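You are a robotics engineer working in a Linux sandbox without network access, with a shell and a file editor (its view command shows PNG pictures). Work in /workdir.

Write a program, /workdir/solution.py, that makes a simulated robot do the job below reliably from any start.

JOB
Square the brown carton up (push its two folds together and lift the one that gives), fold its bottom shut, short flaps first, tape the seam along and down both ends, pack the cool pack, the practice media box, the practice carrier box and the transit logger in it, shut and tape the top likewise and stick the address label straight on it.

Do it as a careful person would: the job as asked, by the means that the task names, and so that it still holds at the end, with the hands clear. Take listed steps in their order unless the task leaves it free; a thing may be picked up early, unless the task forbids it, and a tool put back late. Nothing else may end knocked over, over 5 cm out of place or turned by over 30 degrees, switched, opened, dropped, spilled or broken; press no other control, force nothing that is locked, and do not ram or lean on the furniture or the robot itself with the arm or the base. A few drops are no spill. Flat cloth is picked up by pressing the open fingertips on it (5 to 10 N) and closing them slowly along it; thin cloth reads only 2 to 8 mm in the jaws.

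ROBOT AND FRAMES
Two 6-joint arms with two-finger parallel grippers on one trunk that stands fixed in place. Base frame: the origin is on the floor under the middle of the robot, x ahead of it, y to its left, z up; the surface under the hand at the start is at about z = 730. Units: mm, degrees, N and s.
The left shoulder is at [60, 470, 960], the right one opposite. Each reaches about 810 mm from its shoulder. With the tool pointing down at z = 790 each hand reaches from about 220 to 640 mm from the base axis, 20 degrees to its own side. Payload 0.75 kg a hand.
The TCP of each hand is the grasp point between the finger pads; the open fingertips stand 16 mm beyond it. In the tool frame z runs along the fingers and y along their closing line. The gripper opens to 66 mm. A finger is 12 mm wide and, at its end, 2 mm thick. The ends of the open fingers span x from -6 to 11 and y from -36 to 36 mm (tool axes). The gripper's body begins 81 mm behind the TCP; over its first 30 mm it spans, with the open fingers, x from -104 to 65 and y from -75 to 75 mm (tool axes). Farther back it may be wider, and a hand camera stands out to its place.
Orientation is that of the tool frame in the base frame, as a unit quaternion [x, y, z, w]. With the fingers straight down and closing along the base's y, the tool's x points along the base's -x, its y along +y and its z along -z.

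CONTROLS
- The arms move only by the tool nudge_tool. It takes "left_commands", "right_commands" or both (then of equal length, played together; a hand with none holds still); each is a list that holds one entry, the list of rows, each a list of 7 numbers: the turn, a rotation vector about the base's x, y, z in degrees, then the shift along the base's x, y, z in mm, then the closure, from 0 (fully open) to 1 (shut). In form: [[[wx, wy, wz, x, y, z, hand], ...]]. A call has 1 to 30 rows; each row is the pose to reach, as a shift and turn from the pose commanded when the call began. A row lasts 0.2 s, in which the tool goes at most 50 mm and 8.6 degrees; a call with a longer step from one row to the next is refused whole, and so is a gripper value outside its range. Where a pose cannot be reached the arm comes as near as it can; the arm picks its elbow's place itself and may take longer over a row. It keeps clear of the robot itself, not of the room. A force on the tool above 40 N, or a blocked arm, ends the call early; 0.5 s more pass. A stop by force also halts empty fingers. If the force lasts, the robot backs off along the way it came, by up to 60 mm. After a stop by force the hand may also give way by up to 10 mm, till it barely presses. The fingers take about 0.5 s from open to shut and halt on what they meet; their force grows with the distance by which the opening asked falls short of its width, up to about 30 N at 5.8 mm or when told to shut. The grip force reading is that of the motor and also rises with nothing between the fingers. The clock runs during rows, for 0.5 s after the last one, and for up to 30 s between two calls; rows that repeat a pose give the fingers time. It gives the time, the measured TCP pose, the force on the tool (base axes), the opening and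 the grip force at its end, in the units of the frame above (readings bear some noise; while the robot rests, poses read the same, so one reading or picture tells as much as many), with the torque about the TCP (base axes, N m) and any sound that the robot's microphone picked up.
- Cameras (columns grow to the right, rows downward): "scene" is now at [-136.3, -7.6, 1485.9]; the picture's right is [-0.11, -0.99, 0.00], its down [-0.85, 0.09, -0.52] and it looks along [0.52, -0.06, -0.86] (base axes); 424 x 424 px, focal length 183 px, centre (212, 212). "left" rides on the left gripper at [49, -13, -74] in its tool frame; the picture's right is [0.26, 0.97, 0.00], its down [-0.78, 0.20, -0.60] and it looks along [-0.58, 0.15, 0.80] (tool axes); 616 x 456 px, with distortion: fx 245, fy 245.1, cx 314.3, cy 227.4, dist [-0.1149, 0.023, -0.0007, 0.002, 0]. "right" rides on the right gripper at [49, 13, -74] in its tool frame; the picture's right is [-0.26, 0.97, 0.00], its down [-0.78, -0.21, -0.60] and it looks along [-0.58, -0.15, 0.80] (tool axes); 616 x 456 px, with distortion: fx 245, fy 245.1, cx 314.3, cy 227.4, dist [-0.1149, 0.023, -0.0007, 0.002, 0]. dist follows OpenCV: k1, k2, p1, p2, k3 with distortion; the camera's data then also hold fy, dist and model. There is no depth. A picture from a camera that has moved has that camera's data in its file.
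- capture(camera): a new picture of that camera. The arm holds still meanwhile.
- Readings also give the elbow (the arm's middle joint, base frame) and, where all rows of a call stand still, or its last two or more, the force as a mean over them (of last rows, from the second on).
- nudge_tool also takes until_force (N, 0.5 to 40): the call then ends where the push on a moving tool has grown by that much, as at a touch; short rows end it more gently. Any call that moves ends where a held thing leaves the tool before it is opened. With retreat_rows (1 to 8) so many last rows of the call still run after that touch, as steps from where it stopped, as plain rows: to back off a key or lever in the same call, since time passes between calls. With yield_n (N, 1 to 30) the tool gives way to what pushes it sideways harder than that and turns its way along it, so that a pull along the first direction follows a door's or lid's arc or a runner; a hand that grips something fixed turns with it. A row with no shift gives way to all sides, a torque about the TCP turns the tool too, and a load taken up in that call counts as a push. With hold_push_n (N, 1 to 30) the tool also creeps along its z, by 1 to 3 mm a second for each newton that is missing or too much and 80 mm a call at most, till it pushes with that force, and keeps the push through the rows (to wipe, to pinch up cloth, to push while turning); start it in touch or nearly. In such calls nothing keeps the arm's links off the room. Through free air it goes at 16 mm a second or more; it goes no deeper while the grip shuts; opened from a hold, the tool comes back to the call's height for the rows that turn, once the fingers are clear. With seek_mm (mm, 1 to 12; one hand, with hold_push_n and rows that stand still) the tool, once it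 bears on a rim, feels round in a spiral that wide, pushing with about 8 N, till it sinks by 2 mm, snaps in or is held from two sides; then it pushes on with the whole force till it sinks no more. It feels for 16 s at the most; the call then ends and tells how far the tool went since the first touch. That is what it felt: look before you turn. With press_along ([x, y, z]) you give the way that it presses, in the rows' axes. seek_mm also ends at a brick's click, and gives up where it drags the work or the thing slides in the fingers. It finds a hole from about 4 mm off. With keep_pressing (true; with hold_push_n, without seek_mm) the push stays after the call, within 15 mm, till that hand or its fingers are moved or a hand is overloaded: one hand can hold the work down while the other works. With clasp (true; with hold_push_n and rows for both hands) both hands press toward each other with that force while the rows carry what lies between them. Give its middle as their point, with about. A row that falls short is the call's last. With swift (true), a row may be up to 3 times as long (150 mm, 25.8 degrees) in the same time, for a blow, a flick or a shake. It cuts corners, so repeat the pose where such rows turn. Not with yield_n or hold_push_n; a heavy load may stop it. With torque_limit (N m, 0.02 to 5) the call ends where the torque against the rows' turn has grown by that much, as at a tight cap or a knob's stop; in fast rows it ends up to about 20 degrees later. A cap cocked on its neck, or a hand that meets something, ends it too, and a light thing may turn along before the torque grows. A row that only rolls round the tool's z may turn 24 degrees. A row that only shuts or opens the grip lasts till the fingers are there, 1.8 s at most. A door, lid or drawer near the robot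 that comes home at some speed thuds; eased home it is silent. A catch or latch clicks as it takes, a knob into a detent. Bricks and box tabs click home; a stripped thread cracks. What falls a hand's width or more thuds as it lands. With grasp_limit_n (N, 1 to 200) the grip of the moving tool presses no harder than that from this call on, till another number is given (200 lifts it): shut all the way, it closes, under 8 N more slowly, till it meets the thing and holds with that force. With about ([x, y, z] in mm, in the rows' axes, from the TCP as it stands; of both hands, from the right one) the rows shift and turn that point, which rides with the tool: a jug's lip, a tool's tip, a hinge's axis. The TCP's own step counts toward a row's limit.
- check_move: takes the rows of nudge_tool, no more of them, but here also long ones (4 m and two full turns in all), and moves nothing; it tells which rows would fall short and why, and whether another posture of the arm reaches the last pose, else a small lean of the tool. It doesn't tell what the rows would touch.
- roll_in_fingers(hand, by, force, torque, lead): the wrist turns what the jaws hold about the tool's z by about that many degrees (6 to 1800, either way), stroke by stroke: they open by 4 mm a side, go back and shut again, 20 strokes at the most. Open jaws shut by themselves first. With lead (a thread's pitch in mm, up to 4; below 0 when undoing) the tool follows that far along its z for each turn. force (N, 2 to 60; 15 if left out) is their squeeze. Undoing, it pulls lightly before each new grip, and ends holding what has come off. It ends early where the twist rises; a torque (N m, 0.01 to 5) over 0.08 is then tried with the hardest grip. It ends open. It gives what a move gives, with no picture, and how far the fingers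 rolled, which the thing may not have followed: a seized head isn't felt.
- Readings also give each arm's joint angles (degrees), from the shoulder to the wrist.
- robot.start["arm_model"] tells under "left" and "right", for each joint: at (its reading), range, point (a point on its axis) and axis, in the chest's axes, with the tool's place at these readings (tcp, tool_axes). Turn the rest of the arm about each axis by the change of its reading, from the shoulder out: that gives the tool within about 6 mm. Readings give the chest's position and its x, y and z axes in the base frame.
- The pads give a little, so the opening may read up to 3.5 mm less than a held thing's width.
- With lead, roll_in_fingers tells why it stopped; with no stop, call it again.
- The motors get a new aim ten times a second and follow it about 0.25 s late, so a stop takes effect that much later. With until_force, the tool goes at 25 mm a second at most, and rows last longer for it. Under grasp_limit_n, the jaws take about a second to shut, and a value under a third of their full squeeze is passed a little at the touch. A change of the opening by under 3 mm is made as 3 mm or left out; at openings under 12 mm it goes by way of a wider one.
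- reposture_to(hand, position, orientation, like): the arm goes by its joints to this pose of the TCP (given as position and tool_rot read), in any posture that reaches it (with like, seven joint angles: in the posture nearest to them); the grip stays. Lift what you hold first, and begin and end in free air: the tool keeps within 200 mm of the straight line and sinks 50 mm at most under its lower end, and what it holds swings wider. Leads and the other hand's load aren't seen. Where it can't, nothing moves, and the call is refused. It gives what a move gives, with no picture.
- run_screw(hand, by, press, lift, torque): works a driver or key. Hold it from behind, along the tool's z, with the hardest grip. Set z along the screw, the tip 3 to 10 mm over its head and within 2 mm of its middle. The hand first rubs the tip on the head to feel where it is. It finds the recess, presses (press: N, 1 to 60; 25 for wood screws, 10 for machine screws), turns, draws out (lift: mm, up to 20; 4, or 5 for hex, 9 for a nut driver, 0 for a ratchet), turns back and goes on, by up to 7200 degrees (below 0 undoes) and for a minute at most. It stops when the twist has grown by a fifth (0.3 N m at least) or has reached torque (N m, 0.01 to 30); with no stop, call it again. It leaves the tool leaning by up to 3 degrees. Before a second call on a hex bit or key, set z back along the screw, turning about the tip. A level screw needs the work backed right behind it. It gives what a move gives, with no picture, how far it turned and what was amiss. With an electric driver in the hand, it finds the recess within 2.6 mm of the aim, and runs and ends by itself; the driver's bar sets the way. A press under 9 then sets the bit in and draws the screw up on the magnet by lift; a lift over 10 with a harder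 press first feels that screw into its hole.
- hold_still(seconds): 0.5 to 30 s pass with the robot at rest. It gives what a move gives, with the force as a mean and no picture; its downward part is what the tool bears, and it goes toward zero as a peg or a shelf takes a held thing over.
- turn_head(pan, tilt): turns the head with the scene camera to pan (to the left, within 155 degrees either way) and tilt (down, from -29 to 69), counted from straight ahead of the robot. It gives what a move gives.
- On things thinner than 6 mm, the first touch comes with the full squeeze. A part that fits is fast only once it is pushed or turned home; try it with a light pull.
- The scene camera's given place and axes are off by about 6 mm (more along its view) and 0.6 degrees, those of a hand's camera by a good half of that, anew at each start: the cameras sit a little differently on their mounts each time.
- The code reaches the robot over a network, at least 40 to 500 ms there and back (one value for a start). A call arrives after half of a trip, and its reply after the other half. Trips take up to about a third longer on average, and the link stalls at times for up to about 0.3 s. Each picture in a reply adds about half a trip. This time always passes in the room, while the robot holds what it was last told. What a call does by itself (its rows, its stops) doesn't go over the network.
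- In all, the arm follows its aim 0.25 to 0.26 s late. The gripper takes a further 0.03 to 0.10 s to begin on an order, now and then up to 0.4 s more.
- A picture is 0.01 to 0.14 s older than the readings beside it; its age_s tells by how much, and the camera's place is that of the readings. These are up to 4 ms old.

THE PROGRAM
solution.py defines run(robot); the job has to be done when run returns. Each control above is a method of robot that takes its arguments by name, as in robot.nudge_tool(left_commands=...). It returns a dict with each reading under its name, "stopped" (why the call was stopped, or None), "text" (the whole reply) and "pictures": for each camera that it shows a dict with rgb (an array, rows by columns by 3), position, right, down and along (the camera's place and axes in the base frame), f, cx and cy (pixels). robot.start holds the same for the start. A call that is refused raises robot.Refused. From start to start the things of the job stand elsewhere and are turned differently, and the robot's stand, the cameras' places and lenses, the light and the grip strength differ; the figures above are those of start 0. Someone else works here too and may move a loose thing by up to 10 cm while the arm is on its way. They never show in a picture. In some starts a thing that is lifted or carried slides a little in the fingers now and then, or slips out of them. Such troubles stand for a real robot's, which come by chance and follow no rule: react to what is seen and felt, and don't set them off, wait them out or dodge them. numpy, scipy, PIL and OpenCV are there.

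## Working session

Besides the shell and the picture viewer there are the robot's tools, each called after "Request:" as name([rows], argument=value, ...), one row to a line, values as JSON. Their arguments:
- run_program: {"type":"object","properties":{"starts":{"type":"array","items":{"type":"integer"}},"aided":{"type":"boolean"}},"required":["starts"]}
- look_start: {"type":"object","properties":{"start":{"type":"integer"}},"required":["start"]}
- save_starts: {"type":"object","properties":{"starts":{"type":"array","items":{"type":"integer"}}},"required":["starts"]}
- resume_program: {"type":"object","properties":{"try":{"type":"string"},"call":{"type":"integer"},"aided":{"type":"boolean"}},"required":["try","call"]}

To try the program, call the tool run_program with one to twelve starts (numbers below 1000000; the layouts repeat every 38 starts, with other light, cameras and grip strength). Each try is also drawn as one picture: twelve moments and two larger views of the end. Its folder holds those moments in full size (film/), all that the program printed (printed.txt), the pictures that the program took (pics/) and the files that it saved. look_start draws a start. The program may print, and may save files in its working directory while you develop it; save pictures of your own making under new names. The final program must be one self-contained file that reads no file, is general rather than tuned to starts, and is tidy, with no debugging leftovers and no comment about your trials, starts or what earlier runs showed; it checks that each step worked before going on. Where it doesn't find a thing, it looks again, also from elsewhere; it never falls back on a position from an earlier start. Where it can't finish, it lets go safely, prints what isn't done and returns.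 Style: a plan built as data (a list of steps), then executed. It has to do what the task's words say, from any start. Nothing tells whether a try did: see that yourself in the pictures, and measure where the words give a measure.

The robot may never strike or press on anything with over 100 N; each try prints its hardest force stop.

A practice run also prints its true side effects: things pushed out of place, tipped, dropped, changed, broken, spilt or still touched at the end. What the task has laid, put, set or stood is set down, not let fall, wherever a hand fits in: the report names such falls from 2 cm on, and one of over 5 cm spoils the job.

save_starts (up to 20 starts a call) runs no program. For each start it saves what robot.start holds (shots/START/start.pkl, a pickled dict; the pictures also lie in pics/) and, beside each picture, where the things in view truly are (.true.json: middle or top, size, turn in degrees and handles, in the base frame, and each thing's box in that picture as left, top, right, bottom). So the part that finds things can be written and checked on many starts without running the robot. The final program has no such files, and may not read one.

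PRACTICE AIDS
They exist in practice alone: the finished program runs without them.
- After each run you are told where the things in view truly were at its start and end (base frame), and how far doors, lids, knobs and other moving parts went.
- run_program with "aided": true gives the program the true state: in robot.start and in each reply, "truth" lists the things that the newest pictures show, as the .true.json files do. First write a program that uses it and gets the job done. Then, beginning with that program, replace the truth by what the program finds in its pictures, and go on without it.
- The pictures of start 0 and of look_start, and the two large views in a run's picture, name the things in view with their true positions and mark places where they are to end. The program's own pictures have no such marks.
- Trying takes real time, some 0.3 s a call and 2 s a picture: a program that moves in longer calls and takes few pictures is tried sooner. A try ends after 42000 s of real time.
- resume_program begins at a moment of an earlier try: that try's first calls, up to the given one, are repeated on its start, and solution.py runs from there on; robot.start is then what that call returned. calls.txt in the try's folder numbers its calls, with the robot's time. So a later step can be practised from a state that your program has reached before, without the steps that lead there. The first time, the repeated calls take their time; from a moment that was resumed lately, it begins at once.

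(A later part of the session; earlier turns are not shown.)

```bash
cd /workdir && cat src/a_base.py src/d_rig.py
```

```text
"""Erect, fill, tape and label a carton with a two-armed robot. Units: mm, degrees, N."""
import itertools
from collections import namedtuple

import cv2
import numpy as np
from scipy.optimize import least_squares
from scipy.spatial.transform import Rotation


class Trouble(Exception):
    """A step did not turn out as it should."""


# ---------------------------------------------------------------- geometry

X, Y, Z = np.eye(3)
ZERO = np.zeros(3)
TABLE = 730.0
FINGER = 16.0
OPEN, SHUT = 0.0, 1.0


def vec(*values):
    return np.array(values, float)


def norm(v):
    return float(np.linalg.norm(v))


def unit(v):
    return np.asarray(v, float) / max(norm(v), 1e-9)


def cos_sin(angle):
    return np.cos(np.radians(angle)), np.sin(np.radians(angle))


def bearing(y, x):
    return np.degrees(np.arctan2(y, x))


def rot_x(angle):
    c, s = cos_sin(angle)
    return np.array([[1, 0, 0], [0, c, -s], [0, s, c]])


def rot_y(angle):
    c, s = cos_sin(angle)
    return np.array([[c, 0, s], [0, 1, 0], [-s, 0, c]])


def rot_z(angle):
    c, s = cos_sin(angle)
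    return np.array([[c, -s, 0], [s, c, 0], [0, 0, 1]])


def rotation(turn):
    return cv2.Rodrigues(np.radians(np.asarray(turn, float)))[0]


def turn_of(R):
    return np.degrees(Rotation.from_matrix(R).as_rotvec())


def frame(z, x):
    """Axes with the given z and an x as near as can be to the given one."""
    z = unit(z)
    y = unit(np.cross(z, x))
    return np.column_stack([np.cross(y, z), y, z])


def corners(low, high):
    return np.array(list(itertools.product(*zip(low, high))), float)


def skin(low, high, pitch=18):
    """Points spread over the surface of an axis-aligned block."""
    axes = [np.linspace(a, b, int(abs(b - a) / pitch) + 2) for a, b in zip(low, high)]
    points = np.array(list(itertools.product(*axes)))
    return points[(np.isclose(points, low) | np.isclose(points, high)).any(1)]


class Place(namedtuple("Place", "x y yaw z", defaults=(0.0,))):
    """A level frame, z above the table."""

    @property
    def R(self):
        return rot_z(self.yaw)

    def world(self, points):
        return np.asarray(points, float) @ self.R.T + (self.x, self.y, TABLE + self.z)

    def local(self, points):
        return (points - self.world(ZERO)) @ self.R

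    def tip(self, point, R, force=ZERO, grip=OPEN, finger=0):
        """The pose with the fingertips (or one finger's, -1 or 1) at a point, all given in this frame."""
        return self.pose(point, R, vec(0, 34 * finger, FINGER), force, grip)

    def pose(self, point, R, lever=ZERO, force=ZERO, grip=None):
        """The pose that brings the lever's end, which rides with the tool, to a point and pushes there."""
        return Pose(self.world(point - R @ lever), self.R @ R, grip, self.R @ force, lever)

    def toward(self, other, share):
        return Place(*(a + (b - a) * share for a, b in zip(self, other)))

    def distance(self, other, radius=100.0):
        return np.hypot(self.x - other.x, self.y - other.y) + radius * np.radians(abs(self.yaw - other.yaw))


class Block(namedtuple("Block", "place low high")):
    """An obstacle, given by two corners in a frame on the table."""

    def gap(self, points):
        local = self.place.local(points)
        outside = np.maximum(vec(*self.low) - local, local - self.high)
        return (np.linalg.norm(np.maximum(outside, 0), axis=1) + np.minimum(outside.max(1), 0)).min()


class Pose(namedtuple("Pose", "p R grip force lever", defaults=(None, ZERO, ZERO))):
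    """A pose of the TCP, the closure, and the force that the tool is to exert at a point in tool axes."""

    @property
    def tip(self):
        return self.p + self.R[:, 2] * FINGER

    def shifted(self, shift):
        return Pose(self.p + shift, self.R, self.grip, ZERO, self.lever)

    def gripping(self, grip):
        return self._replace(grip=grip)


DOWN = frame(-Z, -X)


def sideways(arm, lean):
    """A hand that leans toward its own side, with its closing line along x."""
    return rot_x(-arm.side * lean) @ rot_z(90 * arm.side) @ DOWN


def closure(opening):
    return max(0.0, 1 - opening / 66)


# ---------------------------------------------------------------- one arm

UPPER_ARM, FOREARM, HAND, ELBOW_KINK = 305.9, 300.0, 199.7, 11.25
JOINT_RANGE = np.array([[-175, 175], [-104, 70], [ELBOW_KINK + 5, 178], [-175, 175], [-105, 126], [-175, 175]])
JOINT_STIFFNESS = vec(70, 170, 190, 65, 90, 30)  # N m per radian
JOINT_FRICTION = vec(0.15, 0.72, 0.42, 0.33, 0.33, 0.25)  # degrees by which a moving joint trails
JOINT_SAG = vec(0, 0.13, 0.11, 0.5, 0.5, 1.3)  # degrees per N m of the arm's own weight
HAND_BODY = np.vstack([skin((-32, -75, -110), (32, 75, -81)), skin((-104, -22, -130), (-32, 22, -85)),
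                       skin((32, -31, -100), (65, 31, -70)), skin((-35, -35, -235), (35, 35, -110), 40)])


def hand_points(grip):
    """Points on the hand's surface, in tool axes."""
    half = 33 * (1 - grip)
    sections = [(FINGER, -6, 11, 2.5), (-2, -12, 15, 8), (-20, -17, 20, 14), (-38, -23, 24, 19), (-58, -28, 28, 26)]
    fingers = [(x, side * (half + y), z) for z, back, front, thick in sections
               for x in (back, 2, front) for y in (0, thick) for side in (1, -1)]
    return np.vstack([fingers, HAND_BODY])


class Arm:
    """Kinematics, calibration and servo model of one arm. Its joint angles and poses are the true ones."""

    def __init__(self, name):
        self.name = name
        self.side = 1 if name == "left" else -1
        self.shoulder = self.given_shoulder = vec(60, 470 * self.side, 960)
        self.tilt = np.eye(3)
        self.encoder_error = np.zeros(6)
        self.slack = np.zeros(6)
        self.bias = np.zeros(6)
        self.load = (0.0, ZERO)
        self.carried = np.zeros((0, 3))
        self.q = self.now = self.gap = self.wrench = None  # as measured
        self.goal = self.goal_q = None  # as wanted
        self.drive = self.aim = None  # as told to the motors, without and with the allowance for friction
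        self.doubt = 1.0  # how far the aim is in doubt, from 0 to 1

    def chain(self, q):
        """The TCP's position and axes, and each joint's axis and a point on it."""
        s = -self.side
        waist = self.tilt @ rot_z(s * q[0])
        forearm = waist @ rot_y(q[1] + q[2])
        rolled = forearm @ rot_z(s * q[3])
        R = rolled @ rot_y(q[4]) @ rot_z(s * q[5])
        elbow = self.shoulder + (waist @ rot_y(q[1] + ELBOW_KINK))[:, 2] * UPPER_ARM
        wrist = elbow + forearm[:, 2] * FOREARM
        axes = np.array([s * Z, waist[:, 1], waist[:, 1], s * forearm[:, 2], rolled[:, 1], s * R[:, 2]])
        return wrist + R[:, 2] * HAND, R, axes, np.array([self.shoulder, self.shoulder, elbow, elbow, wrist, wrist])

    def pose(self, q, grip=None):
        return Pose(*self.chain(q)[:2], grip)

    def joints(self, pose, near=None):
        """Joint angles for a pose: the wrist bent its usual way, or whichever way lies nearer to near."""
        s = -self.side
        wrist = (pose.p - pose.R[:, 2] * HAND - self.shoulder) @ self.tilt
        waist = bearing(wrist[1], wrist[0])
        cosine = (wrist @ wrist - UPPER_ARM ** 2 - FOREARM ** 2) / (2 * UPPER_ARM * FOREARM)
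        elbow = np.degrees(np.arccos(np.clip(cosine, -1, 0.985)))
        c, n = cos_sin(elbow)
        lean = bearing(np.hypot(*wrist[:2]), wrist[2]) - bearing(FOREARM * n, UPPER_ARM + FOREARM * c)
        M = (self.tilt @ rot_z(waist) @ rot_y(lean + elbow)).T @ pose.R
        bend = np.degrees(np.arccos(np.clip(M[2, 2], -1, 1)))
        ways = [vec(s * waist, lean - ELBOW_KINK, elbow + ELBOW_KINK, s * bearing(w * M[1, 2], w * M[0, 2]),
                    w * bend, s * bearing(w * M[2, 1], -w * M[2, 0])) for w in (1, -1)]
        return ways[0] if near is None else min(ways, key=lambda q: abs(q - near).sum())

    def margin(self, q):
        """Degrees to the nearest joint limit, or to a stretched arm."""
        read = q - self.encoder_error
        return min((read - JOINT_RANGE[:, 0]).min(), (JOINT_RANGE[:, 1] - read).min(), q[2] - ELBOW_KINK - 16)

    def give(self, q, force=ZERO, lever=ZERO):
        """How far the motors' aims must lie beyond q to bear the arm and its load and to exert the force."""
        p, R, axes, pivots = self.chain(q)
        shoulder, elbow, wrist = pivots[::2]

        def torque(point, push):
            return (np.cross(point - pivots, push) * axes).sum(1) / 1000

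        masses = ((1, 0.79, shoulder + 0.74 * (elbow - shoulder)), (3, 0.73, elbow + 0.62 * (wrist - elbow)),
                  (5, 0.91, wrist + R @ vec(-16, 0, 93)))
        weight = sum(torque(point, Z * 9.81 * mass) * (np.arange(6) <= joint) for joint, mass, point in masses)
        effort = torque(p + R @ lever, force) + torque(p + R @ self.load[1], Z * self.load[0])
        return JOINT_SAG * weight + np.degrees(effort / JOINT_STIFFNESS)

    def mounted(self, p, R):
        """A pose as the robot gives it, moved along with the error of the arm's mount."""
        return Pose(self.shoulder + self.tilt @ (p - self.given_shoulder), self.tilt @ R)

    def read(self, reply):
        pose = self.mounted(reply[self.name + "_position"], Rotation.from_quat(reply[self.name + "_tool_rot"]).as_matrix())
        self.q = self.joints(pose, np.delete(vec(*reply[self.name + "_joint angles"]), 2)) + self.encoder_error
        self.gap = reply[self.name + "_finger_gap"]
        self.now = self.pose(self.q, closure(self.gap))
        self.wrench = vec(*reply[self.name + "_ft_force"], *reply[self.name + "_moment"])

    def find_aim(self):
        """Work out the motors' present aims from the torque that they make."""
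        p, _, axes, pivots = self.chain(self.q - self.encoder_error)
        torque = ((np.cross(p - pivots, self.wrench[:3]) / 1000 + self.wrench[3:]) * axes).sum(1)
        unloaded = self.give(self.q, -Z * self.load[0], self.load[1])
        self.aim = self.q - self.encoder_error + unloaded - np.degrees(torque / JOINT_STIFFNESS)
        self.doubt = 0.9

    def refine_aim(self):
        """After a long move through free air, what the arm has missed tells where its aim truly is."""
        self.aim = self.aim + self.doubt * np.clip(self.q - self.goal_q - self.bias, -2, 2)
        self.doubt = max(self.doubt / (1 + self.doubt), 0.1)

    def start_afresh(self, grip):
        self.goal, self.goal_q = self.now.gripping(grip), self.q
        self.drive = self.q - self.encoder_error + self.give(self.q)

    def command(self, q, pose):
        """The motors' aims and the closure that bring the arm to q and have it do what the pose says."""
        drive = q - self.encoder_error + self.give(q, pose.force, pose.lever)
        self.slack = np.clip(self.slack + (drive - self.drive) / 0.15, -1, 1)
        self.drive, self.goal, self.goal_q = drive, pose, q
        return np.clip(drive + self.slack * JOINT_FRICTION + self.bias, *JOINT_RANGE.T), pose.grip

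    def miss(self):
        """How far the fingertips and the carried thing are from where they should be."""
        points = np.vstack([corners((0, -35, FINGER), (0, 35, FINGER)), self.carried])
        return np.linalg.norm(points @ (self.now.R - self.goal.R).T + self.now.p - self.goal.p, axis=1).max()

    def surface(self, pose):
        """Points on the hand and on what it carries."""
        return np.vstack([hand_points(pose.grip or OPEN), self.carried]) @ pose.R.T + pose.p


# ---------------------------------------------------------------- the robot

ROOM = Place(0, 0, 0)
TABLE_TOP = Block(ROOM, (0, -999, -99), (999, 999, 0))
STAND_PLATE = Block(ROOM, (-999, -595, 30), (180, 595, 103))


class Rig:
    """Moves the arms and takes pictures. A station is a dict that gives a Pose for each arm that is to move."""

    def __init__(self, robot):
        self.robot = robot
        self.left, self.right = self.arms = Arm("left"), Arm("right")
        self.cameras = {arm: Camera(arm.name, arm) for arm in self.arms}
        self.cameras["scene"] = Camera("scene")
        self.heard = ""
        self.reply = None
        self.read(robot.start)
        for arm in self.arms:
            arm.find_aim()
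            arm.start_afresh(OPEN)

    def read(self, reply):
        self.reply = reply
        self.heard += "".join(f" {value}" for key, value in reply.items() if "sound" in key or "heard" in key)
        for arm in self.arms:
            arm.read(reply)

    def look(self, *cameras):
        cameras = [self.cameras[key] for key in cameras]
        return [View(camera, self.robot.capture(camera=camera.name)["pictures"][camera.name]) for camera in cameras]

    def play(self, track, **options):
        """Send a track (for each row, each arm's aim and closure) to the robot."""
        while track:
            origin = {arm: arm.pose(arm.aim) for arm in track[0]}
            last, rows, sent = dict(origin), {arm: [] for arm in origin}, []
            while track and len(sent) < 30:
                poses = {arm: arm.pose(*order) for arm, order in track[0].items()}
                if any(norm(pose.p - last[arm].p) > 49 or norm(turn_of(pose.R @ last[arm].R.T)) > 8.4
                       for arm, pose in poses.items()):
                    track.insert(0, {arm: ((arm.aim + aim) / 2, grip) for arm, (aim, grip) in track[0].items()})
                    continue
                for arm, pose in poses.items():
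                    row = (*turn_of(pose.R @ origin[arm].R.T), *(pose.p - origin[arm].p), pose.grip)
                    rows[arm].append([float(value) for value in row])
                    arm.aim = track[0][arm][0]
                last = poses
                sent.append(track.pop(0))
            self.read(self.robot.nudge_tool(**{arm.name + "_commands": [rows[arm]] for arm in rows}, **options))
            stopped = self.reply["stopped"] or ""
            if stopped or "short by" in self.reply["text"]:
                for arm in self.arms:
                    arm.find_aim()
                if "left the tool" in stopped and not any(len(arm.carried) and arm.name in stopped for arm in self.arms):
                    done = np.argmin([sum(norm(aim - arm.aim) for arm, (aim, _) in row.items()) for row in sent])
                    track = sent[done:] + track
                    continue
                if stopped or track or max(norm(arm.pose(arm.aim).p - last[arm].p) for arm in rows) > 15:
                    for arm in self.arms:
                        arm.start_afresh(arm.goal.grip)
                    raise Trouble(stopped.split(";")[0].split(" (the")[0] or "a pose was out of reach")

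    def move(self, *stations, speed=30.0, turn=6.0, hold=0, **options):
        """Go through the stations on straight lines, at speed mm and turn degrees a row at the most."""
        arms = [arm for arm in self.arms if any(arm in station for station in stations)]
        track = []
        for station in stations:
            legs = {arm: (arm.goal, station.get(arm, arm.goal)) for arm in arms}
            turns = {arm: turn_of(b.R @ a.R.T) for arm, (a, b) in legs.items()}
            rows = max(max(norm(b.p - a.p + 1.2 * (b.force - a.force)) / speed, norm(turns[arm]) / turn)
                       for arm, (a, b) in legs.items())
            for share in np.linspace(0, 1, int(rows + 0.999) + 1 + (rows < 0.001))[1:]:
                track.append({})
                for arm, (a, b) in legs.items():
                    pose = Pose(a.p + (b.p - a.p) * share, rotation(turns[arm] * share) @ a.R,
                                a.grip if b.grip is None else b.grip, a.force + (b.force - a.force) * share,
                                b.lever if b.force.any() else a.lever)
                    track[-1][arm] = arm.command(arm.joints(pose, arm.goal_q), pose)
        self.play(track + track[-1:] * hold, **options)

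    def settle(self, *arms, within=2.0, tries=3):
        """Take up what the soft joints have left of the last move. For hands in free air only."""
        for _ in range(tries):
            row = {}
            for arm in arms:
                if arm.miss() > within:
                    miss = np.clip(arm.goal_q - arm.q, -2, 2)
                    miss *= abs(miss) > 0.07
                    arm.bias = np.clip(arm.bias + miss, -2, 2)
                    arm.slack = np.where(miss * arm.slack < 0, 0.6 * np.sign(miss), arm.slack)
                    row[arm] = arm.command(arm.goal_q, arm.goal)
            if not row:
                return
            self.play([row])

    def bear_down(self, arm):
        """Press harder till the hand is as low as it should be. Gives what it still lacks."""
        for _ in range(3):
            lack = arm.now.p[2] - arm.goal.p[2]
            if lack > 3.5:
                self.move({arm: arm.goal._replace(force=arm.goal.force - Z * min(0.5 * lack, 2.5))})
        return arm.now.p[2] - arm.goal.p[2]

    def route(self, arm, end, obstacles):
        """A way through joint space to end that keeps the hand off the obstacles and off the other hand."""
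        other = self.arms[arm is self.left]
        other_hand = other.surface(other.goal)[::5]

        def clearance(q):
            points = arm.surface(arm.pose(q))
            between = np.linalg.norm(points[::5, None] - other_hand, axis=2).min() - 45
            return min(30, between, STAND_PLATE.gap(points) - 25, *(block.gap(points) for block in [TABLE_TOP, *obstacles]))

        def raised(q, by):
            return q - vec(0, by, 0, 0, 0, 0)

        def worst(way):
            return min(clearance(q) for a, b in zip(way, way[1:]) for q in np.linspace(a, b, int(abs(a - b).max() / 7) + 3))

        start = arm.goal_q
        enough = min(clearance(start), clearance(end)) - 3
        rated = []
        for first, last in ((0, 0), (0, 12), (12, 0), (12, 12), (0, 25), (25, 0), (25, 25), (40, 40)):
            way = [start, raised(start, first), raised(end, last), end]
            rated.append((worst(way), way))
            if rated[-1][0] >= enough:
                break
        return max(rated, key=lambda entry: entry[0])[1]

    def travel(self, station, obstacles, speed=42.0, turn=7.5):
        """Go to a station through joint space, round the obstacles."""
        ways = {}
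        for arm, pose in station.items():
            way = self.route(arm, arm.joints(pose), obstacles)
            way = np.vstack([np.linspace(a, b, 25) for a, b in zip(way, way[1:])])
            poses = [arm.pose(q) for q in way]
            steps = [max(norm(a.p - b.p) / speed, norm(turn_of(a.R @ b.R.T)) / turn, abs(change).max() / 10, 1e-6)
                     for a, b, change in zip(poses, poses[1:], np.diff(way, axis=0))]
            ways[arm] = way, np.cumsum([0, *steps])
            arm.bias = arm.bias * 0.5
        rows = int(max(marks[-1] for _, marks in ways.values())) + 2
        pace = np.cumsum([min(1, 0.35 * min(row + 1, rows + 1 - row)) for row in range(rows + 1)])
        track = [{} for _ in pace]
        for arm, (way, marks) in ways.items():
            grip = arm.goal.grip if station[arm].grip is None else station[arm].grip
            for row, share in zip(track, pace / pace[-1]):
                q = vec(*(np.interp(share * marks[-1], marks, joint) for joint in way.T))
                row[arm] = arm.command(q, arm.pose(q, grip))
        self.play(track)
        for arm in station:
            arm.refine_aim()
```

```bash
cd /workdir && cat src/e_see.py
```

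```text
# ---------------------------------------------------------------- finding things in pictures

TINTS = {"brown": (4, 0.085), "orange": (0, 0.2), "yellow": (27, 0.14), "pale green": (110, 0.04), "green": (110, 0.13),
         "blue": (-179, 0.14)}  # hue, and the saturation from which it counts
BURNT = 246
Part = namedtuple("Part", "cue weight faces holes", defaults=(0,))  # all faces show the cue, but for so many last ones


def channels(view):
    """Red, green and blue relative to the table. Where brown or blue is burnt out, its likely colour is restored."""
    rgb = cv2.GaussianBlur(view.rgb.astype(np.float32), (0, 0), 0.6)
    (r, g, b), (burnt_r, burnt_g, burnt_b) = np.moveaxis(rgb / view.camera.white, 2, 0), np.moveaxis(rgb > BURNT, 2, 0)
    brown = burnt_r & (0.4 * g < b) & (b < 0.82 * g)
    g = np.where(brown & burnt_g, np.maximum(g, 1.5 * b), g)
    r = np.where(brown, np.maximum(r, 1.25 * g), r)
    b = np.where(burnt_b & (r < 0.7 * g), np.maximum(b, 1.45 * g), b)
    return np.float32([r, g, b])


def colours(view):
    """Hue, saturation and relative brightness of each pixel."""
    if "colours" not in view.maps:
        r, g, b = channels(view)
        u, v, level = r - b, (2 * g - r - b) / 3 ** 0.5, np.maximum(np.maximum(r, g), b)
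        light = float(np.percentile(level[::4, ::4], 88) * (1 + 0.6 * (view.rgb[::4, ::4] > BURNT).mean()))
        view.maps["colours"] = bearing(v, u), np.hypot(u, v) / (r + g + b + 0.02), level / light
    return view.maps["colours"]


def evidence(view, cue):
    """For each pixel: 1 where it shows the cue, -1 where it doesn't, 0 where it is too dark to tell."""
    if cue not in view.maps:
        hue, saturation, level = colours(view)
        lit = np.clip((level - 0.38) / 0.15, 0, 1)
        if cue == "light":
            shown = np.clip((level - 0.65) / 0.25, -1, 1)
        elif cue == "print":
            detail = cv2.morphologyEx(level, cv2.MORPH_BLACKHAT, np.ones((7, 7)))
            shown = np.clip(cv2.blur(detail, (7, 7)) / 0.04 - 1, -0.6, 1) * lit
        else:
            centre, half = TINTS[cue]
            kin = np.clip((24 - abs((hue - centre + 180) % 360 - 180)) / 10, 0, 1)
            shown = np.clip((saturation * kin - half) / min(half, 0.14), -1, 1)
            shown = shown * np.where(shown > 0, np.clip((level - 0.1) / 0.1, 0, 1), lit)
        view.maps[cue] = shown.astype(np.float32)
    return view.maps[cue]


def table_colour(view):
    """The colour of white: the table's or, if that is burnt out, that of the greys in the picture."""
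    pixels = view.project(skin((280, -560, TABLE), (620, 420, TABLE), 10)).round().astype(int)
    pixels = pixels[((pixels >= 0) & (pixels < view.rgb.shape[1::-1])).all(1)]
    samples = view.rgb[pixels[:, 1], pixels[:, 0]].astype(float)
    white = np.median(samples[samples.min(1) >= np.percentile(samples.min(1), 70)], axis=0)
    if white.max() < BURNT:
        return white
    greys = view.rgb[(view.rgb.max(2) < BURNT) & (view.rgb.min(2) > 30)].astype(float)
    return 300 * np.median(greys / greys.mean(1, keepdims=True), axis=0)


def outline(faces, pieces=4):
    """The faces with more points along their sides, so that they can bend with the lens."""
    shares = np.arange(pieces)[:, None] / pieces
    return (faces[:, :, None] * (1 - shares) + np.roll(faces, -1, 1)[:, :, None] * shares).reshape(len(faces), -1, 3)


class Window:
    """The evidence for a part in the region of one view where it may be."""

    def __init__(self, view, part, slack, size):
        self.view = view
        self.signs = [1] * (len(part.faces) - part.holes) + [-1] * part.holes
        points = part.faces.reshape(-1, 3)
        distance = np.linalg.norm(points - view.p, axis=1).mean()
        pixels = view.project((points[:, None] + corners((-slack, -slack, 0), (slack, slack, slack))).reshape(-1, 3))
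        shape = view.rgb.shape[1::-1]
        self.low, high = (np.clip(edge, 0, shape).astype(int) for edge in (pixels.min(0), pixels.max(0) + 1))
        self.usable = (high - self.low).min() > 6 and (points.mean(0) - view.p) @ view.R[:, 2] > 20
        if self.usable:
            region = evidence(view, part.cue)[self.low[1]:high[1], self.low[0]:high[0]]
            extent = np.maximum((high - self.low) * size // (high - self.low).max(), 2)
            self.evidence, self.zoom = cv2.resize(region, tuple(extent.tolist())), extent / (high - self.low)
            self.weight = part.weight * min(distance / view.K[0, 0], 1.6) ** 2 / self.zoom.prod()

    def cover(self, faces):
        pixels = (self.view.project(faces.reshape(-1, 3)) + 0.5 - self.low) * self.zoom - 0.5
        mask = np.zeros(self.evidence.shape, np.float32)
        for polygon, sign in zip((np.clip(pixels, -3000, 3000) * 16).astype(np.int32).reshape(len(faces), -1, 2), self.signs):
            cv2.fillPoly(mask, [polygon], sign, shift=4)
        return mask

    def score(self, faces):
        return self.weight * cv2.sumElems(self.cover(faces) * self.evidence)[0]


def fit(model, guess, steps, views, pull=0.0, size=260):
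    """The parameters with which the model's parts cover their cues best, and the share of the worst one that agrees.

    The search starts with the given steps; pull is what a step away from the guess costs, in square mm.
    """
    guess, steps = vec(*guess), vec(*steps)
    windows = [[window for window in (Window(view, part, 15 + 3 * steps[0], size) for view in views) if window.usable]
               for part in model(*guess)]

    def score(values):
        outlines = [outline(part.faces) for part in model(*values)]
        return (sum(window.score(faces) for faces, group in zip(outlines, windows) for window in group)
                - pull * abs((values - guess) / np.maximum(steps, 1e-9)).sum())

    best, top = guess, score(guess)
    for scale in (1, 0.5, 0.25, 0.12, 0.06):
        for _ in range(8):
            before = best
            for step in np.diag(steps * scale)[steps > 0]:
                for trial in (best + step, best - step):
                    value = score(trial)
                    if value > top:
                        best, top = trial, value
                        break
            if best is before:
                break
            value = score(2 * best - before)
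            if value > top:
                best, top = 2 * best - before, value
    shares = []
    for part, group in zip(model(*best), windows):
        for sign in (1, -1)[:1 + bool(part.holes)]:
            votes = [sign * window.weight * window.evidence[window.cover(outline(part.faces)) == sign] for window in group]
            shares.append(sum(vote.clip(0).sum() for vote in votes) / (sum(abs(vote).sum() for vote in votes) + 40))
    return best, min(shares)


def search(thing, views):
    """The few places on the table where a thing's outline, seen from above, matches the views best."""
    cell = 4.0
    xs, ys = np.arange(140, 700, cell), np.arange(*thing.y_range, cell)
    grid = np.stack(np.meshgrid(xs, ys), -1).reshape(-1, 2)
    scores = np.zeros((len(thing.yaws), len(grid)))
    for part in thing.parts:
        points = np.column_stack([grid, np.full(len(grid), TABLE + part.faces[..., 2].max())])
        plan = sum(cv2.remap(evidence(view, part.cue), view.project(points).reshape(len(ys), -1, 2).astype(np.float32),
                             None, cv2.INTER_LINEAR).clip(0) for view in views)
        half = int(np.linalg.norm(part.faces[..., :2], axis=2).max() / cell) + 1.5
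        for score, yaw in zip(scores, thing.yaws):
            stamp = np.zeros((int(8 * half),) * 2, np.float32)
            for left, face in zip(range(len(part.faces), 0, -1), part.faces @ rot_z(yaw).T):
                cv2.fillPoly(stamp, [((face[:, :2] / cell + half) * 4).astype(np.int32)], 1 if left > part.holes else -1)
            stamp = cv2.resize(stamp, None, fx=0.25, fy=0.25, interpolation=cv2.INTER_AREA)
            score += part.weight * cv2.filter2D(plan, -1, stamp, borderType=cv2.BORDER_CONSTANT).ravel()
    enough = 0.6 * scores.max()
    for _ in range(4):
        turn, spot = np.unravel_index(scores.argmax(), scores.shape)
        if scores[turn, spot] >= enough:
            yield (*grid[spot], thing.yaws[turn])
        alike = cos_sin(np.subtract(thing.yaws, thing.yaws[turn]))[0] > 0
        scores[np.ix_(alike, np.linalg.norm(grid - grid[spot], axis=1) < 60)] = -np.inf


def locate(thing, views, last=None):
    """The place of a thing that lies on the table, or None. Where it was last seen has the benefit of the doubt."""
    fits = [fit(thing.model, guess, (5, 5, 5), views, size=170) for guess in search(thing, views)]
    fits = [(values, agreement * (values[0] > 210)) for values, agreement in fits]
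    if last:
        fits = [(values, agreement * (1 if norm(values[:2] - last[:2]) < 150 else 0.8)) for values, agreement in fits]
        values, agreement = fit(thing.model, last[:3], (4, 4, 4), views, pull=12, size=170)
        fits.append((values, 1.15 * agreement))
    values, agreement = max(fits, key=lambda entry: entry[1])
    return Place(*values) if agreement > thing.likeness else None


# ---------------------------------------------------------------- what the things look like

def rectangle(x0, x1, y0, y1, z):
    return np.array([[(x0, y0, z), (x1, y0, z), (x1, y1, z), (x0, y1, z)]], float)


def cuboid(x0, x1, y0, y1, z0, z1):
    low, high = rectangle(x0, x1, y0, y1, z0)[0], rectangle(x0, x1, y0, y1, z1)[0]
    return np.array([high, *([low[k - 1], low[k], high[k], high[k - 1]] for k in range(4))])


def disc(x, y, z, radius):
    c, s = cos_sin(np.arange(0, 360, 22.5))
    return np.column_stack([x + radius * c, y + radius * s, np.full(len(c), z)])[None]


class Thing:
    """A rigid thing on the table: its looks, its bulk (pairs of corners), and where and how turned to seek it."""

    likeness = 0.62

    def __init__(self, name, parts, bulk, y_range, yaws):
        self.name, self.parts, self.bulk, self.y_range, self.yaws = name, parts, bulk, y_range, yaws

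    def model(self, *place):
        return [part._replace(faces=Place(*place).world(part.faces)) for part in self.parts]

    def blocks(self, place):
        return [Block(place, low, high) for low, high in self.bulk]


class Item(Thing):
    """A thing to pack: a block of one tint, or with a printed white top that has a stripe along one side."""

    likeness = 0.36

    def __init__(self, name, length, width, height, tint, stripe=None):
        self.length, self.width, self.height = length, width, height
        x, y = length / 2, width / 2
        parts = [Part(tint, 1, cuboid(1 - x, x - 1, 1 - y, y - 1, 0, height - 1))]
        if stripe:
            parts = [Part(stripe, 0.7, rectangle(2 - x, x - 2, 0.54 * y, y - 2, height)),
                     Part(tint, 0.5, np.vstack([parts[0].faces[::2], rectangle(2 - x, x - 2, 2 - y, 0.54 * y, height)]), 1),
                     Part("print", 0.3, rectangle(-0.7 * x, 0.7 * x, -0.6 * y, 0.3 * y, height))]
        super().__init__(name, parts, [((-x, -y, 0), (x, y, height))], (-60, 680), range(0, 360 if stripe else 180, 12))


COOL_PACK = Item("cool pack", 100, 54, 24, "blue")
MEDIA_BOX = Item("practice media box", 90, 54, 38, "pale green", "green")
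CARRIER_BOX = Item("practice carrier box", 100, 40, 26, "brown", "orange")
LOGGER = Item("transit logger", 68, 40, 18, "yellow")
ITEMS = COOL_PACK, MEDIA_BOX, CARRIER_BOX, LOGGER
GUN = Thing("tape gun", [Part("blue", 1, disc(126, 26.5, 55, 36)), Part("blue", 1, cuboid(-59, 64, -9, 9, 16, 43))],
            [((-62, -11, 0), (70, 11, 45)), ((70, -28, 0), (178, 80, 58)), ((178, -48, 0), (244, 25, 56))],
            (-720, -100), range(-56, 57, 8))
LABEL = Thing("address label",
              [Part("blue", 2, rectangle(41, 57, -38, 38, 76)),
               Part("light", 0.5, np.vstack([rectangle(-25, 41, -38, 38, 76), rectangle(-25, 82, 38, 58, 76),
                                             rectangle(-25, 82, -58, -38, 76), rectangle(60, 82, -38, 38, 76)]), 3)],
              [((-38, -60, 0), (85, 60, 76))], (-860, -300), range(-60, 61, 10))
FLAT = Thing("flat carton", [Part("brown", 1, np.vstack([cuboid(-124, 124, -257, -38, 3, 11), cuboid(-122, 122, -38, 108, 2, 7)]))],
             [((-125, -258, 0), (125, 110, 13))], (-520, 420), range(-60, 61, 6))

HALF_WIDTH, HALF_LENGTH, HALF_HEIGHT, FLAP = 78.5, 113.5, 50.75, 74.0
FLAPS = "near", "far", "left", "right"
ON_FLAPS, ON_BOTTOM = 126.0, 52.5  # height of the carton's middle


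class Box(namedtuple("Box", "x y yaw z pitch shear near far left right skirt")):
    """The opened carton: its middle, its turn about its own y, its upper flaps' folds, and its lower half's length."""

    @property
    def middle(self):
        return Place(*self[:4])

    @property
    def rim(self):
        return Place(self.x, self.y, self.yaw, self.z + HALF_HEIGHT)

    @property
    def lid(self):
        return Place(self.x, self.y, self.yaw, self.z + ON_BOTTOM)

    def faces(self):
        across, along = rot_z(self.shear) @ X * HALF_WIDTH, Y * HALF_LENGTH
        faces = []
        for middle, half, fold, top in ((-across, along, self.near, 51), (across, -along, self.far, 51),
                                        (along, across, self.left, 47), (-along, -across, self.right, 47)):
            c, s = cos_sin(fold)
            edge = np.array([middle - half, middle + half]) + Z * top
            faces.append([*edge, *(edge[::-1] - Z * (top + self.skirt))])
            faces.append([*edge, *(edge[::-1] + FLAP * (c * Z + s * unit(np.cross(half, Z))))])
        return np.array(faces) @ rot_y(self.pitch).T

    def block(self):
        points = self.faces().reshape(-1, 3)
        return Block(self.middle, points.min(0), points.max(0))

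    def fitted(self, views, **steps):
        """The carton as the views show it, with its place and the named figures free, and how well it agrees."""
        def model(*values):
            return [Part("brown", 1, Place(*values[:4]).world(Box(*values).faces()))]

        box, steps = self, [{"x": 8, "y": 8, "yaw": 4, **steps}.get(field, 0) for field in self._fields]
        for _ in range(5):
            values, agreement = fit(model, box, steps, views, pull=6)
            box, before = Box(*values), box
            if box.middle.distance(before.middle) < 15:
                break
        return box, agreement
```

```bash
cd /workdir && cat src/f_job.py src/z_plan.py dev/x_label.py
```

```text
# ---------------------------------------------------------------- what is known, and keeping it up to date

LEAFLET_ZONE = Block(ROOM, (665, -420, 0), (999, 330, 275))
CALIBRATION_POSTURES = (((55, 10, 60, 5, 80, 45), (50, -10, 60, -20, 85, 95)),
                        ((50, -10, 125, -40, 45, -20), (60, -5, 140, -95, 70, 45)),
                        ((35, 5, 70, 0, 65, -10), (55, 0, 130, -65, 60, 60)),
                        ((15, -20, 125, 45, 35, -10), (40, 15, 70, -20, 45, 55)),
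                        ((-10, -20, 110, 70, 80, 15), (10, -15, 80, 0, 70, 25)),
                        ((-5, 5, 60, 55, 105, 20), (10, -25, 120, 55, 70, 20)))
LOOKOUTS = {"left": (((330, 380, 1080), (430, 280, 740)), ((400, 290, 1100), (470, 110, 740)), ((380, 520, 1060), (400, 450, 740))),
            "right": (((330, -470, 1080), (420, -440, 760)), ((400, -380, 1100), (450, -260, 740)), ((360, -620, 1060), (380, -580, 780)))}


class Job:
    """The robot, and where the things are."""

    def __init__(self, robot):
        self.rig = Rig(robot)
        self.places = {}
        self.box = None
        self.held = {}  # for each arm that holds something, how to put it down again
        self.moved_aside = set()
        self.attempt = 0
        self.flat_spot = self.folding_spot = self.table_edge = None

    def obstacles(self, but=None):
        blocks = [block for thing, place in self.places.items() if thing is not but for block in thing.blocks(place)]
        return [LEAFLET_ZONE, *blocks] + ([self.box.block()] if self.box else [])

    def travel(self, station, **pace):
        self.rig.travel(station, self.obstacles(), **pace)

    def park(self, *arms, lookout=0):
        self.travel({arm: camera_at(arm, *np.array(LOOKOUTS[arm.name][lookout]), Y * arm.side) for arm in arms})

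    def find(self, thing, *arms, retreat=()):
        """Look for a thing from where the hands are and, if need be, from elsewhere."""
        for lookout in (None, 1, 2, 0):
            if lookout == 1:
                self.rig.move(*retreat, speed=20)
            if lookout is not None:
                self.park(*arms, lookout=lookout)
            place = locate(thing, self.rig.look("scene", *arms), self.places.get(thing))
            if place:
                turns = round((place.yaw - self.places.get(thing, place).yaw) / 180)
                self.places[thing] = place._replace(yaw=place.yaw - 180 * turns)
                return self.places[thing]
        raise Trouble(f"the {thing.name} is not to be seen")

    def see_box(self, **steps):
        box, agreement = self.box.fitted(self.rig.look("scene", *(arm for arm in self.rig.arms if arm not in self.held)), **steps)
        if agreement < 0.85:
            raise Trouble("the carton does not stand as it should")
        self.box = box
        return box

    def approach(self, thing, *stations, within=2.0, **steps):
        """Go up to a thing (None is the opened carton) by way of stations, each a function of the thing's place.

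        The thing is looked at from each station. If it has been moved, the hands go back and begin anew.
        """
        for _ in range(5):
            trail = []
            for station in stations:
                before = self.places[thing] if thing else self.box
                poses = station(before)
                if trail:
                    self.rig.move(poses, speed=20 if len(trail) == 1 else 10)
                else:
                    self.travel(poses)
                now = self.find(thing, *poses, retreat=trail[::-1]) if thing else self.see_box(**steps)
                there = all(norm(arm.goal.p - pose.p) < 20 for arm, pose in poses.items())
                if not there or Place(*now[:3]).distance(Place(*before[:3])) > (12 if trail else 25):
                    break
                if trail:
                    if any(arm.miss() > 12 for arm in poses):
                        raise Trouble("something is in the hands' way")
                    self.rig.settle(*poses, within=within, tries=2)
                trail.append(poses)
            else:
                return now
            if there:
                self.rig.move(*trail[::-1], speed=20)
        raise Trouble("things keep moving")


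def survey(job):
    rig = job.rig
    views = rig.look(*rig.arms)
    for postures in CALIBRATION_POSTURES:
        rig.travel({arm: arm.pose(vec(*q), OPEN) for arm, q in zip(rig.arms, postures)}, [])
        views += rig.look(*rig.arms)
    half_view = bearing(200, rig.robot.start["pictures"]["scene"]["f"])
    rig.read(rig.robot.turn_head(pan=-5, tilt=float(71 - half_view)))  # the lens resolves best near its edge
    job.park(*rig.arms)
    views += rig.look("scene", *rig.arms)
    if calibrate(list(rig.cameras.values()), views) > 0.6:
        raise Trouble("the cameras do not agree")
    for arm in rig.arms:
        arm.read(rig.reply)
        arm.start_afresh(OPEN)
    for view in views[-3:]:
        view.camera.white = table_colour(view)
    for thing, arm in [(FLAT, rig.left), (GUN, rig.right), (LABEL, rig.right), *((item, rig.left) for item in ITEMS)]:
        job.places[thing] = locate(thing, [view for view in views[-3:] if view.camera.arm in (arm, None)]) or job.find(thing, arm)
    choose_spots(job)


def choose_spots(job):
    roll = job.places[GUN].world((124, 27, 0))
    job.flat_spot = Place(390, max(roll[1] + 363, -45), 0)
    job.folding_spot = Place(365, max(job.flat_spot.y - 25, -40), 3)
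    job.table_edge = max(job.places[item].y + item.width / 2 for item in ITEMS) + 35


# ---------------------------------------------------------------- handling the things to pack

Grasp = namedtuple("Grasp", "turn lean offset")  # about the vertical, about the closing line, and along the item


def hand_on(item, place, grasp, roll=0.0):
    R = rot_y(roll) @ rot_x(-grasp.lean) @ rot_z(-90) @ DOWN
    point = (0, grasp.offset, min(max(item.height, 22), 32))
    return place._replace(yaw=place.yaw + grasp.turn).pose(point, R, grip=closure(item.width + 14))


def easiest(job, item, choices):
    """Of pairs of place and grasp, the one that leaves the left hand most room: that room, the pair, the hand's pose."""
    arm, blocks, rated = job.rig.left, job.obstacles(but=item), []
    for (place, grasp), roll in itertools.product(choices, (0, 12, -12)):
        pose = hand_on(item, place, grasp, roll)
        points = hand_points(pose.grip) @ pose.R.T + pose.p
        reach = min(min(arm.margin(q), q[4] - 14) for q in (arm.joints(pose), arm.joints(pose.shifted(Z * 75)))) - 3
        room = min(8, reach, STAND_PLATE.gap(points) - 28, *(block.gap(points) + 3 for block in blocks))
        rated.append((room - 0.3 * abs(roll) - 0.05 * abs(grasp.lean) + 0.01 * reach, room, place, grasp, pose))
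    return max(rated, key=lambda entry: entry[0])[1:]


def pick(job, item, grasps):
    """Take an item off the table with the left hand. Gives the grasp used."""
    rig, arm = job.rig, job.rig.left
    chosen = []

    def above(place):
        _, _, grasp, pose = easiest(job, item, [(place, grasp) for grasp in grasps])
        chosen.append(grasp)
        return {arm: pose.shifted(Z * 75)}

    def lower(by):
        return lambda place: {arm: easiest(job, item, [(place, chosen[-1])])[3].shifted(Z * by)}

    place = job.approach(item, above, lower(32), lower(0))
    pose = arm.goal
    rig.move({arm: pose.gripping(SHUT)}, hold=4, grasp_limit_n=10)
    check_hold(arm, item)
    del job.places[item]
    job.held[arm] = item, place, pose
    arm.carried = (place.world(corners(*item.bulk[0])) - pose.p) @ pose.R
    arm.load = (1.0, ZERO)
    rig.move({arm: arm.goal.shifted(Z * 75)}, speed=15)
    check_hold(arm, item)
    return chosen[-1]


def check_hold(arm, item):
    if not -6 < arm.gap - item.width < 4:
        raise Trouble(f"the {item.name} is not squarely in the fingers")


def set_down(job, arm, pose):
    """Lower what the hand holds from just above the pose, let go and rise."""
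    rig = job.rig
    rig.move({arm: pose.shifted(Z * 14).gripping(SHUT)}, speed=14)
    rig.settle(arm, tries=2)
    rig.move({arm: pose.gripping(SHUT)}, speed=5)
    del job.held[arm]
    arm.carried, arm.load = np.zeros((0, 3)), (0.0, ZERO)
    rig.move({arm: pose}, hold=2, grasp_limit_n=200)
    rig.move({arm: pose.shifted(Z * 75)}, speed=18)


def footprint(item, place):
    return place.world(skin(*item.bulk[0], pitch=25))


def move_aside(job, item, keep_clear):
    """Put an item on a free and handy part of the table."""
    others = job.obstacles(but=item)

    def room(place):
        points = footprint(item, place)
        gaps = [min(block.gap(points) for block in others) - 18, min(block.gap(points) for block in keep_clear),
                job.table_edge - points[:, 1].max(), points[:, 0].min() - 270]
        return min(*gaps, 20) + 0.1 * min(gaps[0], 40) - 0.01 * abs(place.x - 420)

    spots = itertools.product(range(310, 571, 20), range(230, int(job.table_edge), 15), (0, 45, 90, 135))
    spots = sorted(itertools.starmap(Place, spots), key=room)[-4:]
    grasp = pick(job, item, [Grasp(turn, lean, 0) for turn in (90, -90) for lean in (0, 15, -15, 30, -30)])
    _, spot, _, pose = easiest(job, item, [(spot._replace(yaw=spot.yaw + turn), grasp) for spot in spots for turn in (0, 180)])
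    job.travel({job.rig.left: pose.shifted(Z * 65).gripping(SHUT)}, speed=30)
    check_hold(job.rig.left, item)
    set_down(job, job.rig.left, pose)
    job.places[item] = spot
    job.moved_aside.add(item)


def working_room(job):
    """Where the carton and the left hand need to be."""
    y = job.flat_spot.y
    return [Block(ROOM, (0, -300, -50), (540, max(y + 175, 200), 300)), Block(ROOM, (0, -300, 28), (500, y + 310, 300)),
            Block(ROOM, (305, -300, 16), (420, job.folding_spot.y + 275, 300))]


def clear_room(job):
    keep_clear = working_room(job) + [Block(place, (-135, -258, -50), (135, 120, 99)) for place in sliding_way(job)[1:]]
    for item in sorted(ITEMS, key=lambda item: -item.height):
        depth = -min(block.gap(footprint(item, job.places[item])) for block in keep_clear)
        if depth > (25 if item in job.moved_aside else 4):
            move_aside(job, item, keep_clear)


def pack(job, item, y, floor, lean, offset):
    """Put an item into the carton, y along it and floor above the table."""
    rig, arm = job.rig, job.rig.left
    grasps = [Grasp(turn, lean, offset) for turn in (90, -90)]
    if item not in job.places:
        job.find(item, arm)
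    if easiest(job, item, [(job.places[item], grasp) for grasp in grasps])[0] < 0:
        move_aside(job, item, working_room(job)[:1])
    pick(job, item, grasps)

    def inside(box, lift=0.0, tip=0.0):
        pose = hand_on(item, Place(*box.middle.world((0, y, 0))[:2], box.yaw, floor), Grasp(0, lean + tip, offset))
        return pose.shifted(Z * lift).gripping(SHUT) if lift else pose

    over = 222 - floor
    box = job.approach(None, lambda box: {arm: inside(box, over, 12)}, near=8, far=8)
    check_hold(arm, item)
    rig.move({arm: inside(box, over - 45, 4)}, speed=20)
    rig.settle(arm)
    rig.move({arm: inside(box, 60)}, speed=20)
    pose = inside(box)
    set_down(job, arm, pose)
    rig.move({arm: inside(box, over - 45, 4).gripping(pose.grip)}, {arm: inside(box, over, 12).gripping(pose.grip)})


# ---------------------------------------------------------------- the plan

Step = namedtuple("Step", "name action arguments tries", defaults=((), 3))
PLAN = [
    Step("calibrate and find the things", survey),
    Step("square the carton up", square_up, tries=5),
    Step("stand it bottom up", stand_up),
    Step("fold the short bottom flaps", fold_short_flaps),
    Step("fold the far bottom flap", fold_far_flap),
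    Step("fold the near bottom flap", fold_near_flap),
    Step("tape the bottom", tape_seam),
    Step("turn the carton over", turn_over),
    Step("spread the top flaps", spread_flaps),
    Step("pack the cool pack", pack, (COOL_PACK, 50, 7, 0, -14)),
    Step("pack the practice media box", pack, (MEDIA_BOX, -55, 7, 25, 15)),
    Step("pack the practice carrier box", pack, (CARRIER_BOX, 50, 7 + COOL_PACK.height, 0, -14)),
    Step("pack the transit logger", pack, (LOGGER, -52, 7 + MEDIA_BOX.height, 25, 12)),
    Step("fold the short top flaps", fold_short_flaps),
    Step("fold the far top flap", fold_far_flap),
    Step("fold the near top flap", fold_near_flap),
    Step("tape the top", tape_seam),
]


def let_go(job):
    """Put down what the hands hold and take them clear of the work."""
    rig = job.rig
    for arm in rig.arms:
        if arm in job.held and arm.gap < 8:
            thing, job.places[thing], _ = job.held.pop(arm)
            arm.carried, arm.load = np.zeros((0, 3)), (0.0, ZERO)
    grips = {arm: SHUT if arm in job.held else min(arm.goal.grip, closure(arm.gap + 12)) for arm in rig.arms}
    rig.move({arm: arm.now.gripping(grips[arm]) for arm in rig.arms}, speed=8)
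    rig.move({arm: arm.goal.shifted(Z * 8 - arm.goal.R[:, 2] * 25) for arm in rig.arms}, speed=8)
    rig.move({arm: arm.goal.shifted(Z * np.clip(1000 - arm.goal.p[2], 0, 90) + Y * 25 * arm.side) for arm in rig.arms}, speed=15)
    for arm in list(job.held):
        put_back(job, arm)
    job.park(*rig.arms)


def perform(job, step):
    for job.attempt in range(step.tries):
        try:
            step.action(job, *step.arguments)
            return True
        except (Trouble, job.rig.robot.Refused) as trouble:
            print(f"{step.name}: {trouble}")
        try:
            let_go(job)
        except (Trouble, job.rig.robot.Refused) as trouble:
            print(f"letting go: {trouble}")
    return False


def run(robot):
    job = Job(robot)
    for index, step in enumerate(PLAN):
        if not perform(job, step):
            print("Not done:", "; ".join(step.name for step in PLAN[index:]))
            return
    print("Done.")
def label_test(job):
    rig,(left,right)=job.rig,job.rig.arms; P=job.places[LABEL]
    hd,pit=(-90,50) if P.x<300 else (-60,30) if P.x>410 else (-90,25)
    def R_(pit,roll=0): return rot_y(-roll)@frame(rot_z(hd)@rot_y(pit)@X,X)
    def hand(P,back=0,up=0,pit=pit,roll=0,g=.5,z=76): return {right:P.tip(vec(-45,22,z+up)-rot_z(hd)@X*back,R_(pit,roll),grip=g)}
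    def see(tag,F,*c):
        rig.look('scene',*c); t=SPY.T.get('address label')
        log('#',tag,SPY.n,I(F.local(right.now.tip)),'%.1f'%right.gap,t and (I(F.local(SPY.mine(vec(*t['centre'])))),round(t['yaw']+90-F.yaw),t['tilt'],t['foot_top_z']))
    P=job.approach(LABEL,lambda P:hand(P,45,45),lambda P:hand(P,40)); see('pre',P,right)
    rig.move(hand(P),speed=5); rig.settle(right); see('at',P,right)
    rig.move(hand(P,up=4,g=1),hold=4); see('shut',P,right)
    rig.move(hand(P,up=40,g=1),speed=6); see('40',P,right)
    rig.move(hand(P,up=120,g=1),speed=8); see('up',P,right)
    F=Place(*job.places[FLAT].world((0,-120,0))[:2],106,12)
    job.travel(hand(F,up=130,g=1,z=0),speed=20,turn=4)
    job.travel({left:camera_at(left,F.world((120,-90,130)),F.world((0,0,90)),Z)}); see('over',F,right,left)
    rig.move(hand(F,up=130,g=1,z=0,pit=10,roll=0),turn=3); see('pit10',F,right,left)
    rig.move(hand(F,up=130,g=1,z=0,pit=10,roll=35),turn=3); see('roll35',F,right,left)
    rig.move(hand(F,up=130,g=1,z=0,pit=45,roll=20),turn=3); see('pit45',F,right,left)
    rig.move({left:camera_at(left,F.world((130,-70,120)),F.world((0,0,20)),Z)})
    for up in (90,65,45,25,6): rig.move(hand(F,up=up,g=1,z=0,pit=45,roll=20*min(1,up/45)),speed=5); see(up,F,left)
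    def L(x,y,z,f=0): return {left:F.tip((x,y,z),rot_z(-100)@sideways(left,40),-Z*f,SHUT)}
    rig.move(L(15,0,40)); rig.move(L(15,0,0,8),speed=5); see('pressed',F,left)
    rig.move(hand(F,up=12,g=.75,z=0,pit=45),hold=2); see('open',F,right)
    rig.move(hand(F,back=50,up=14,g=.75,z=0,pit=45),speed=4); see('out',F,right)
    rig.move(L(15,0,40),speed=6); see('free',F,right,left)
PLAN[1:]=[Step('label',label_test)]
```

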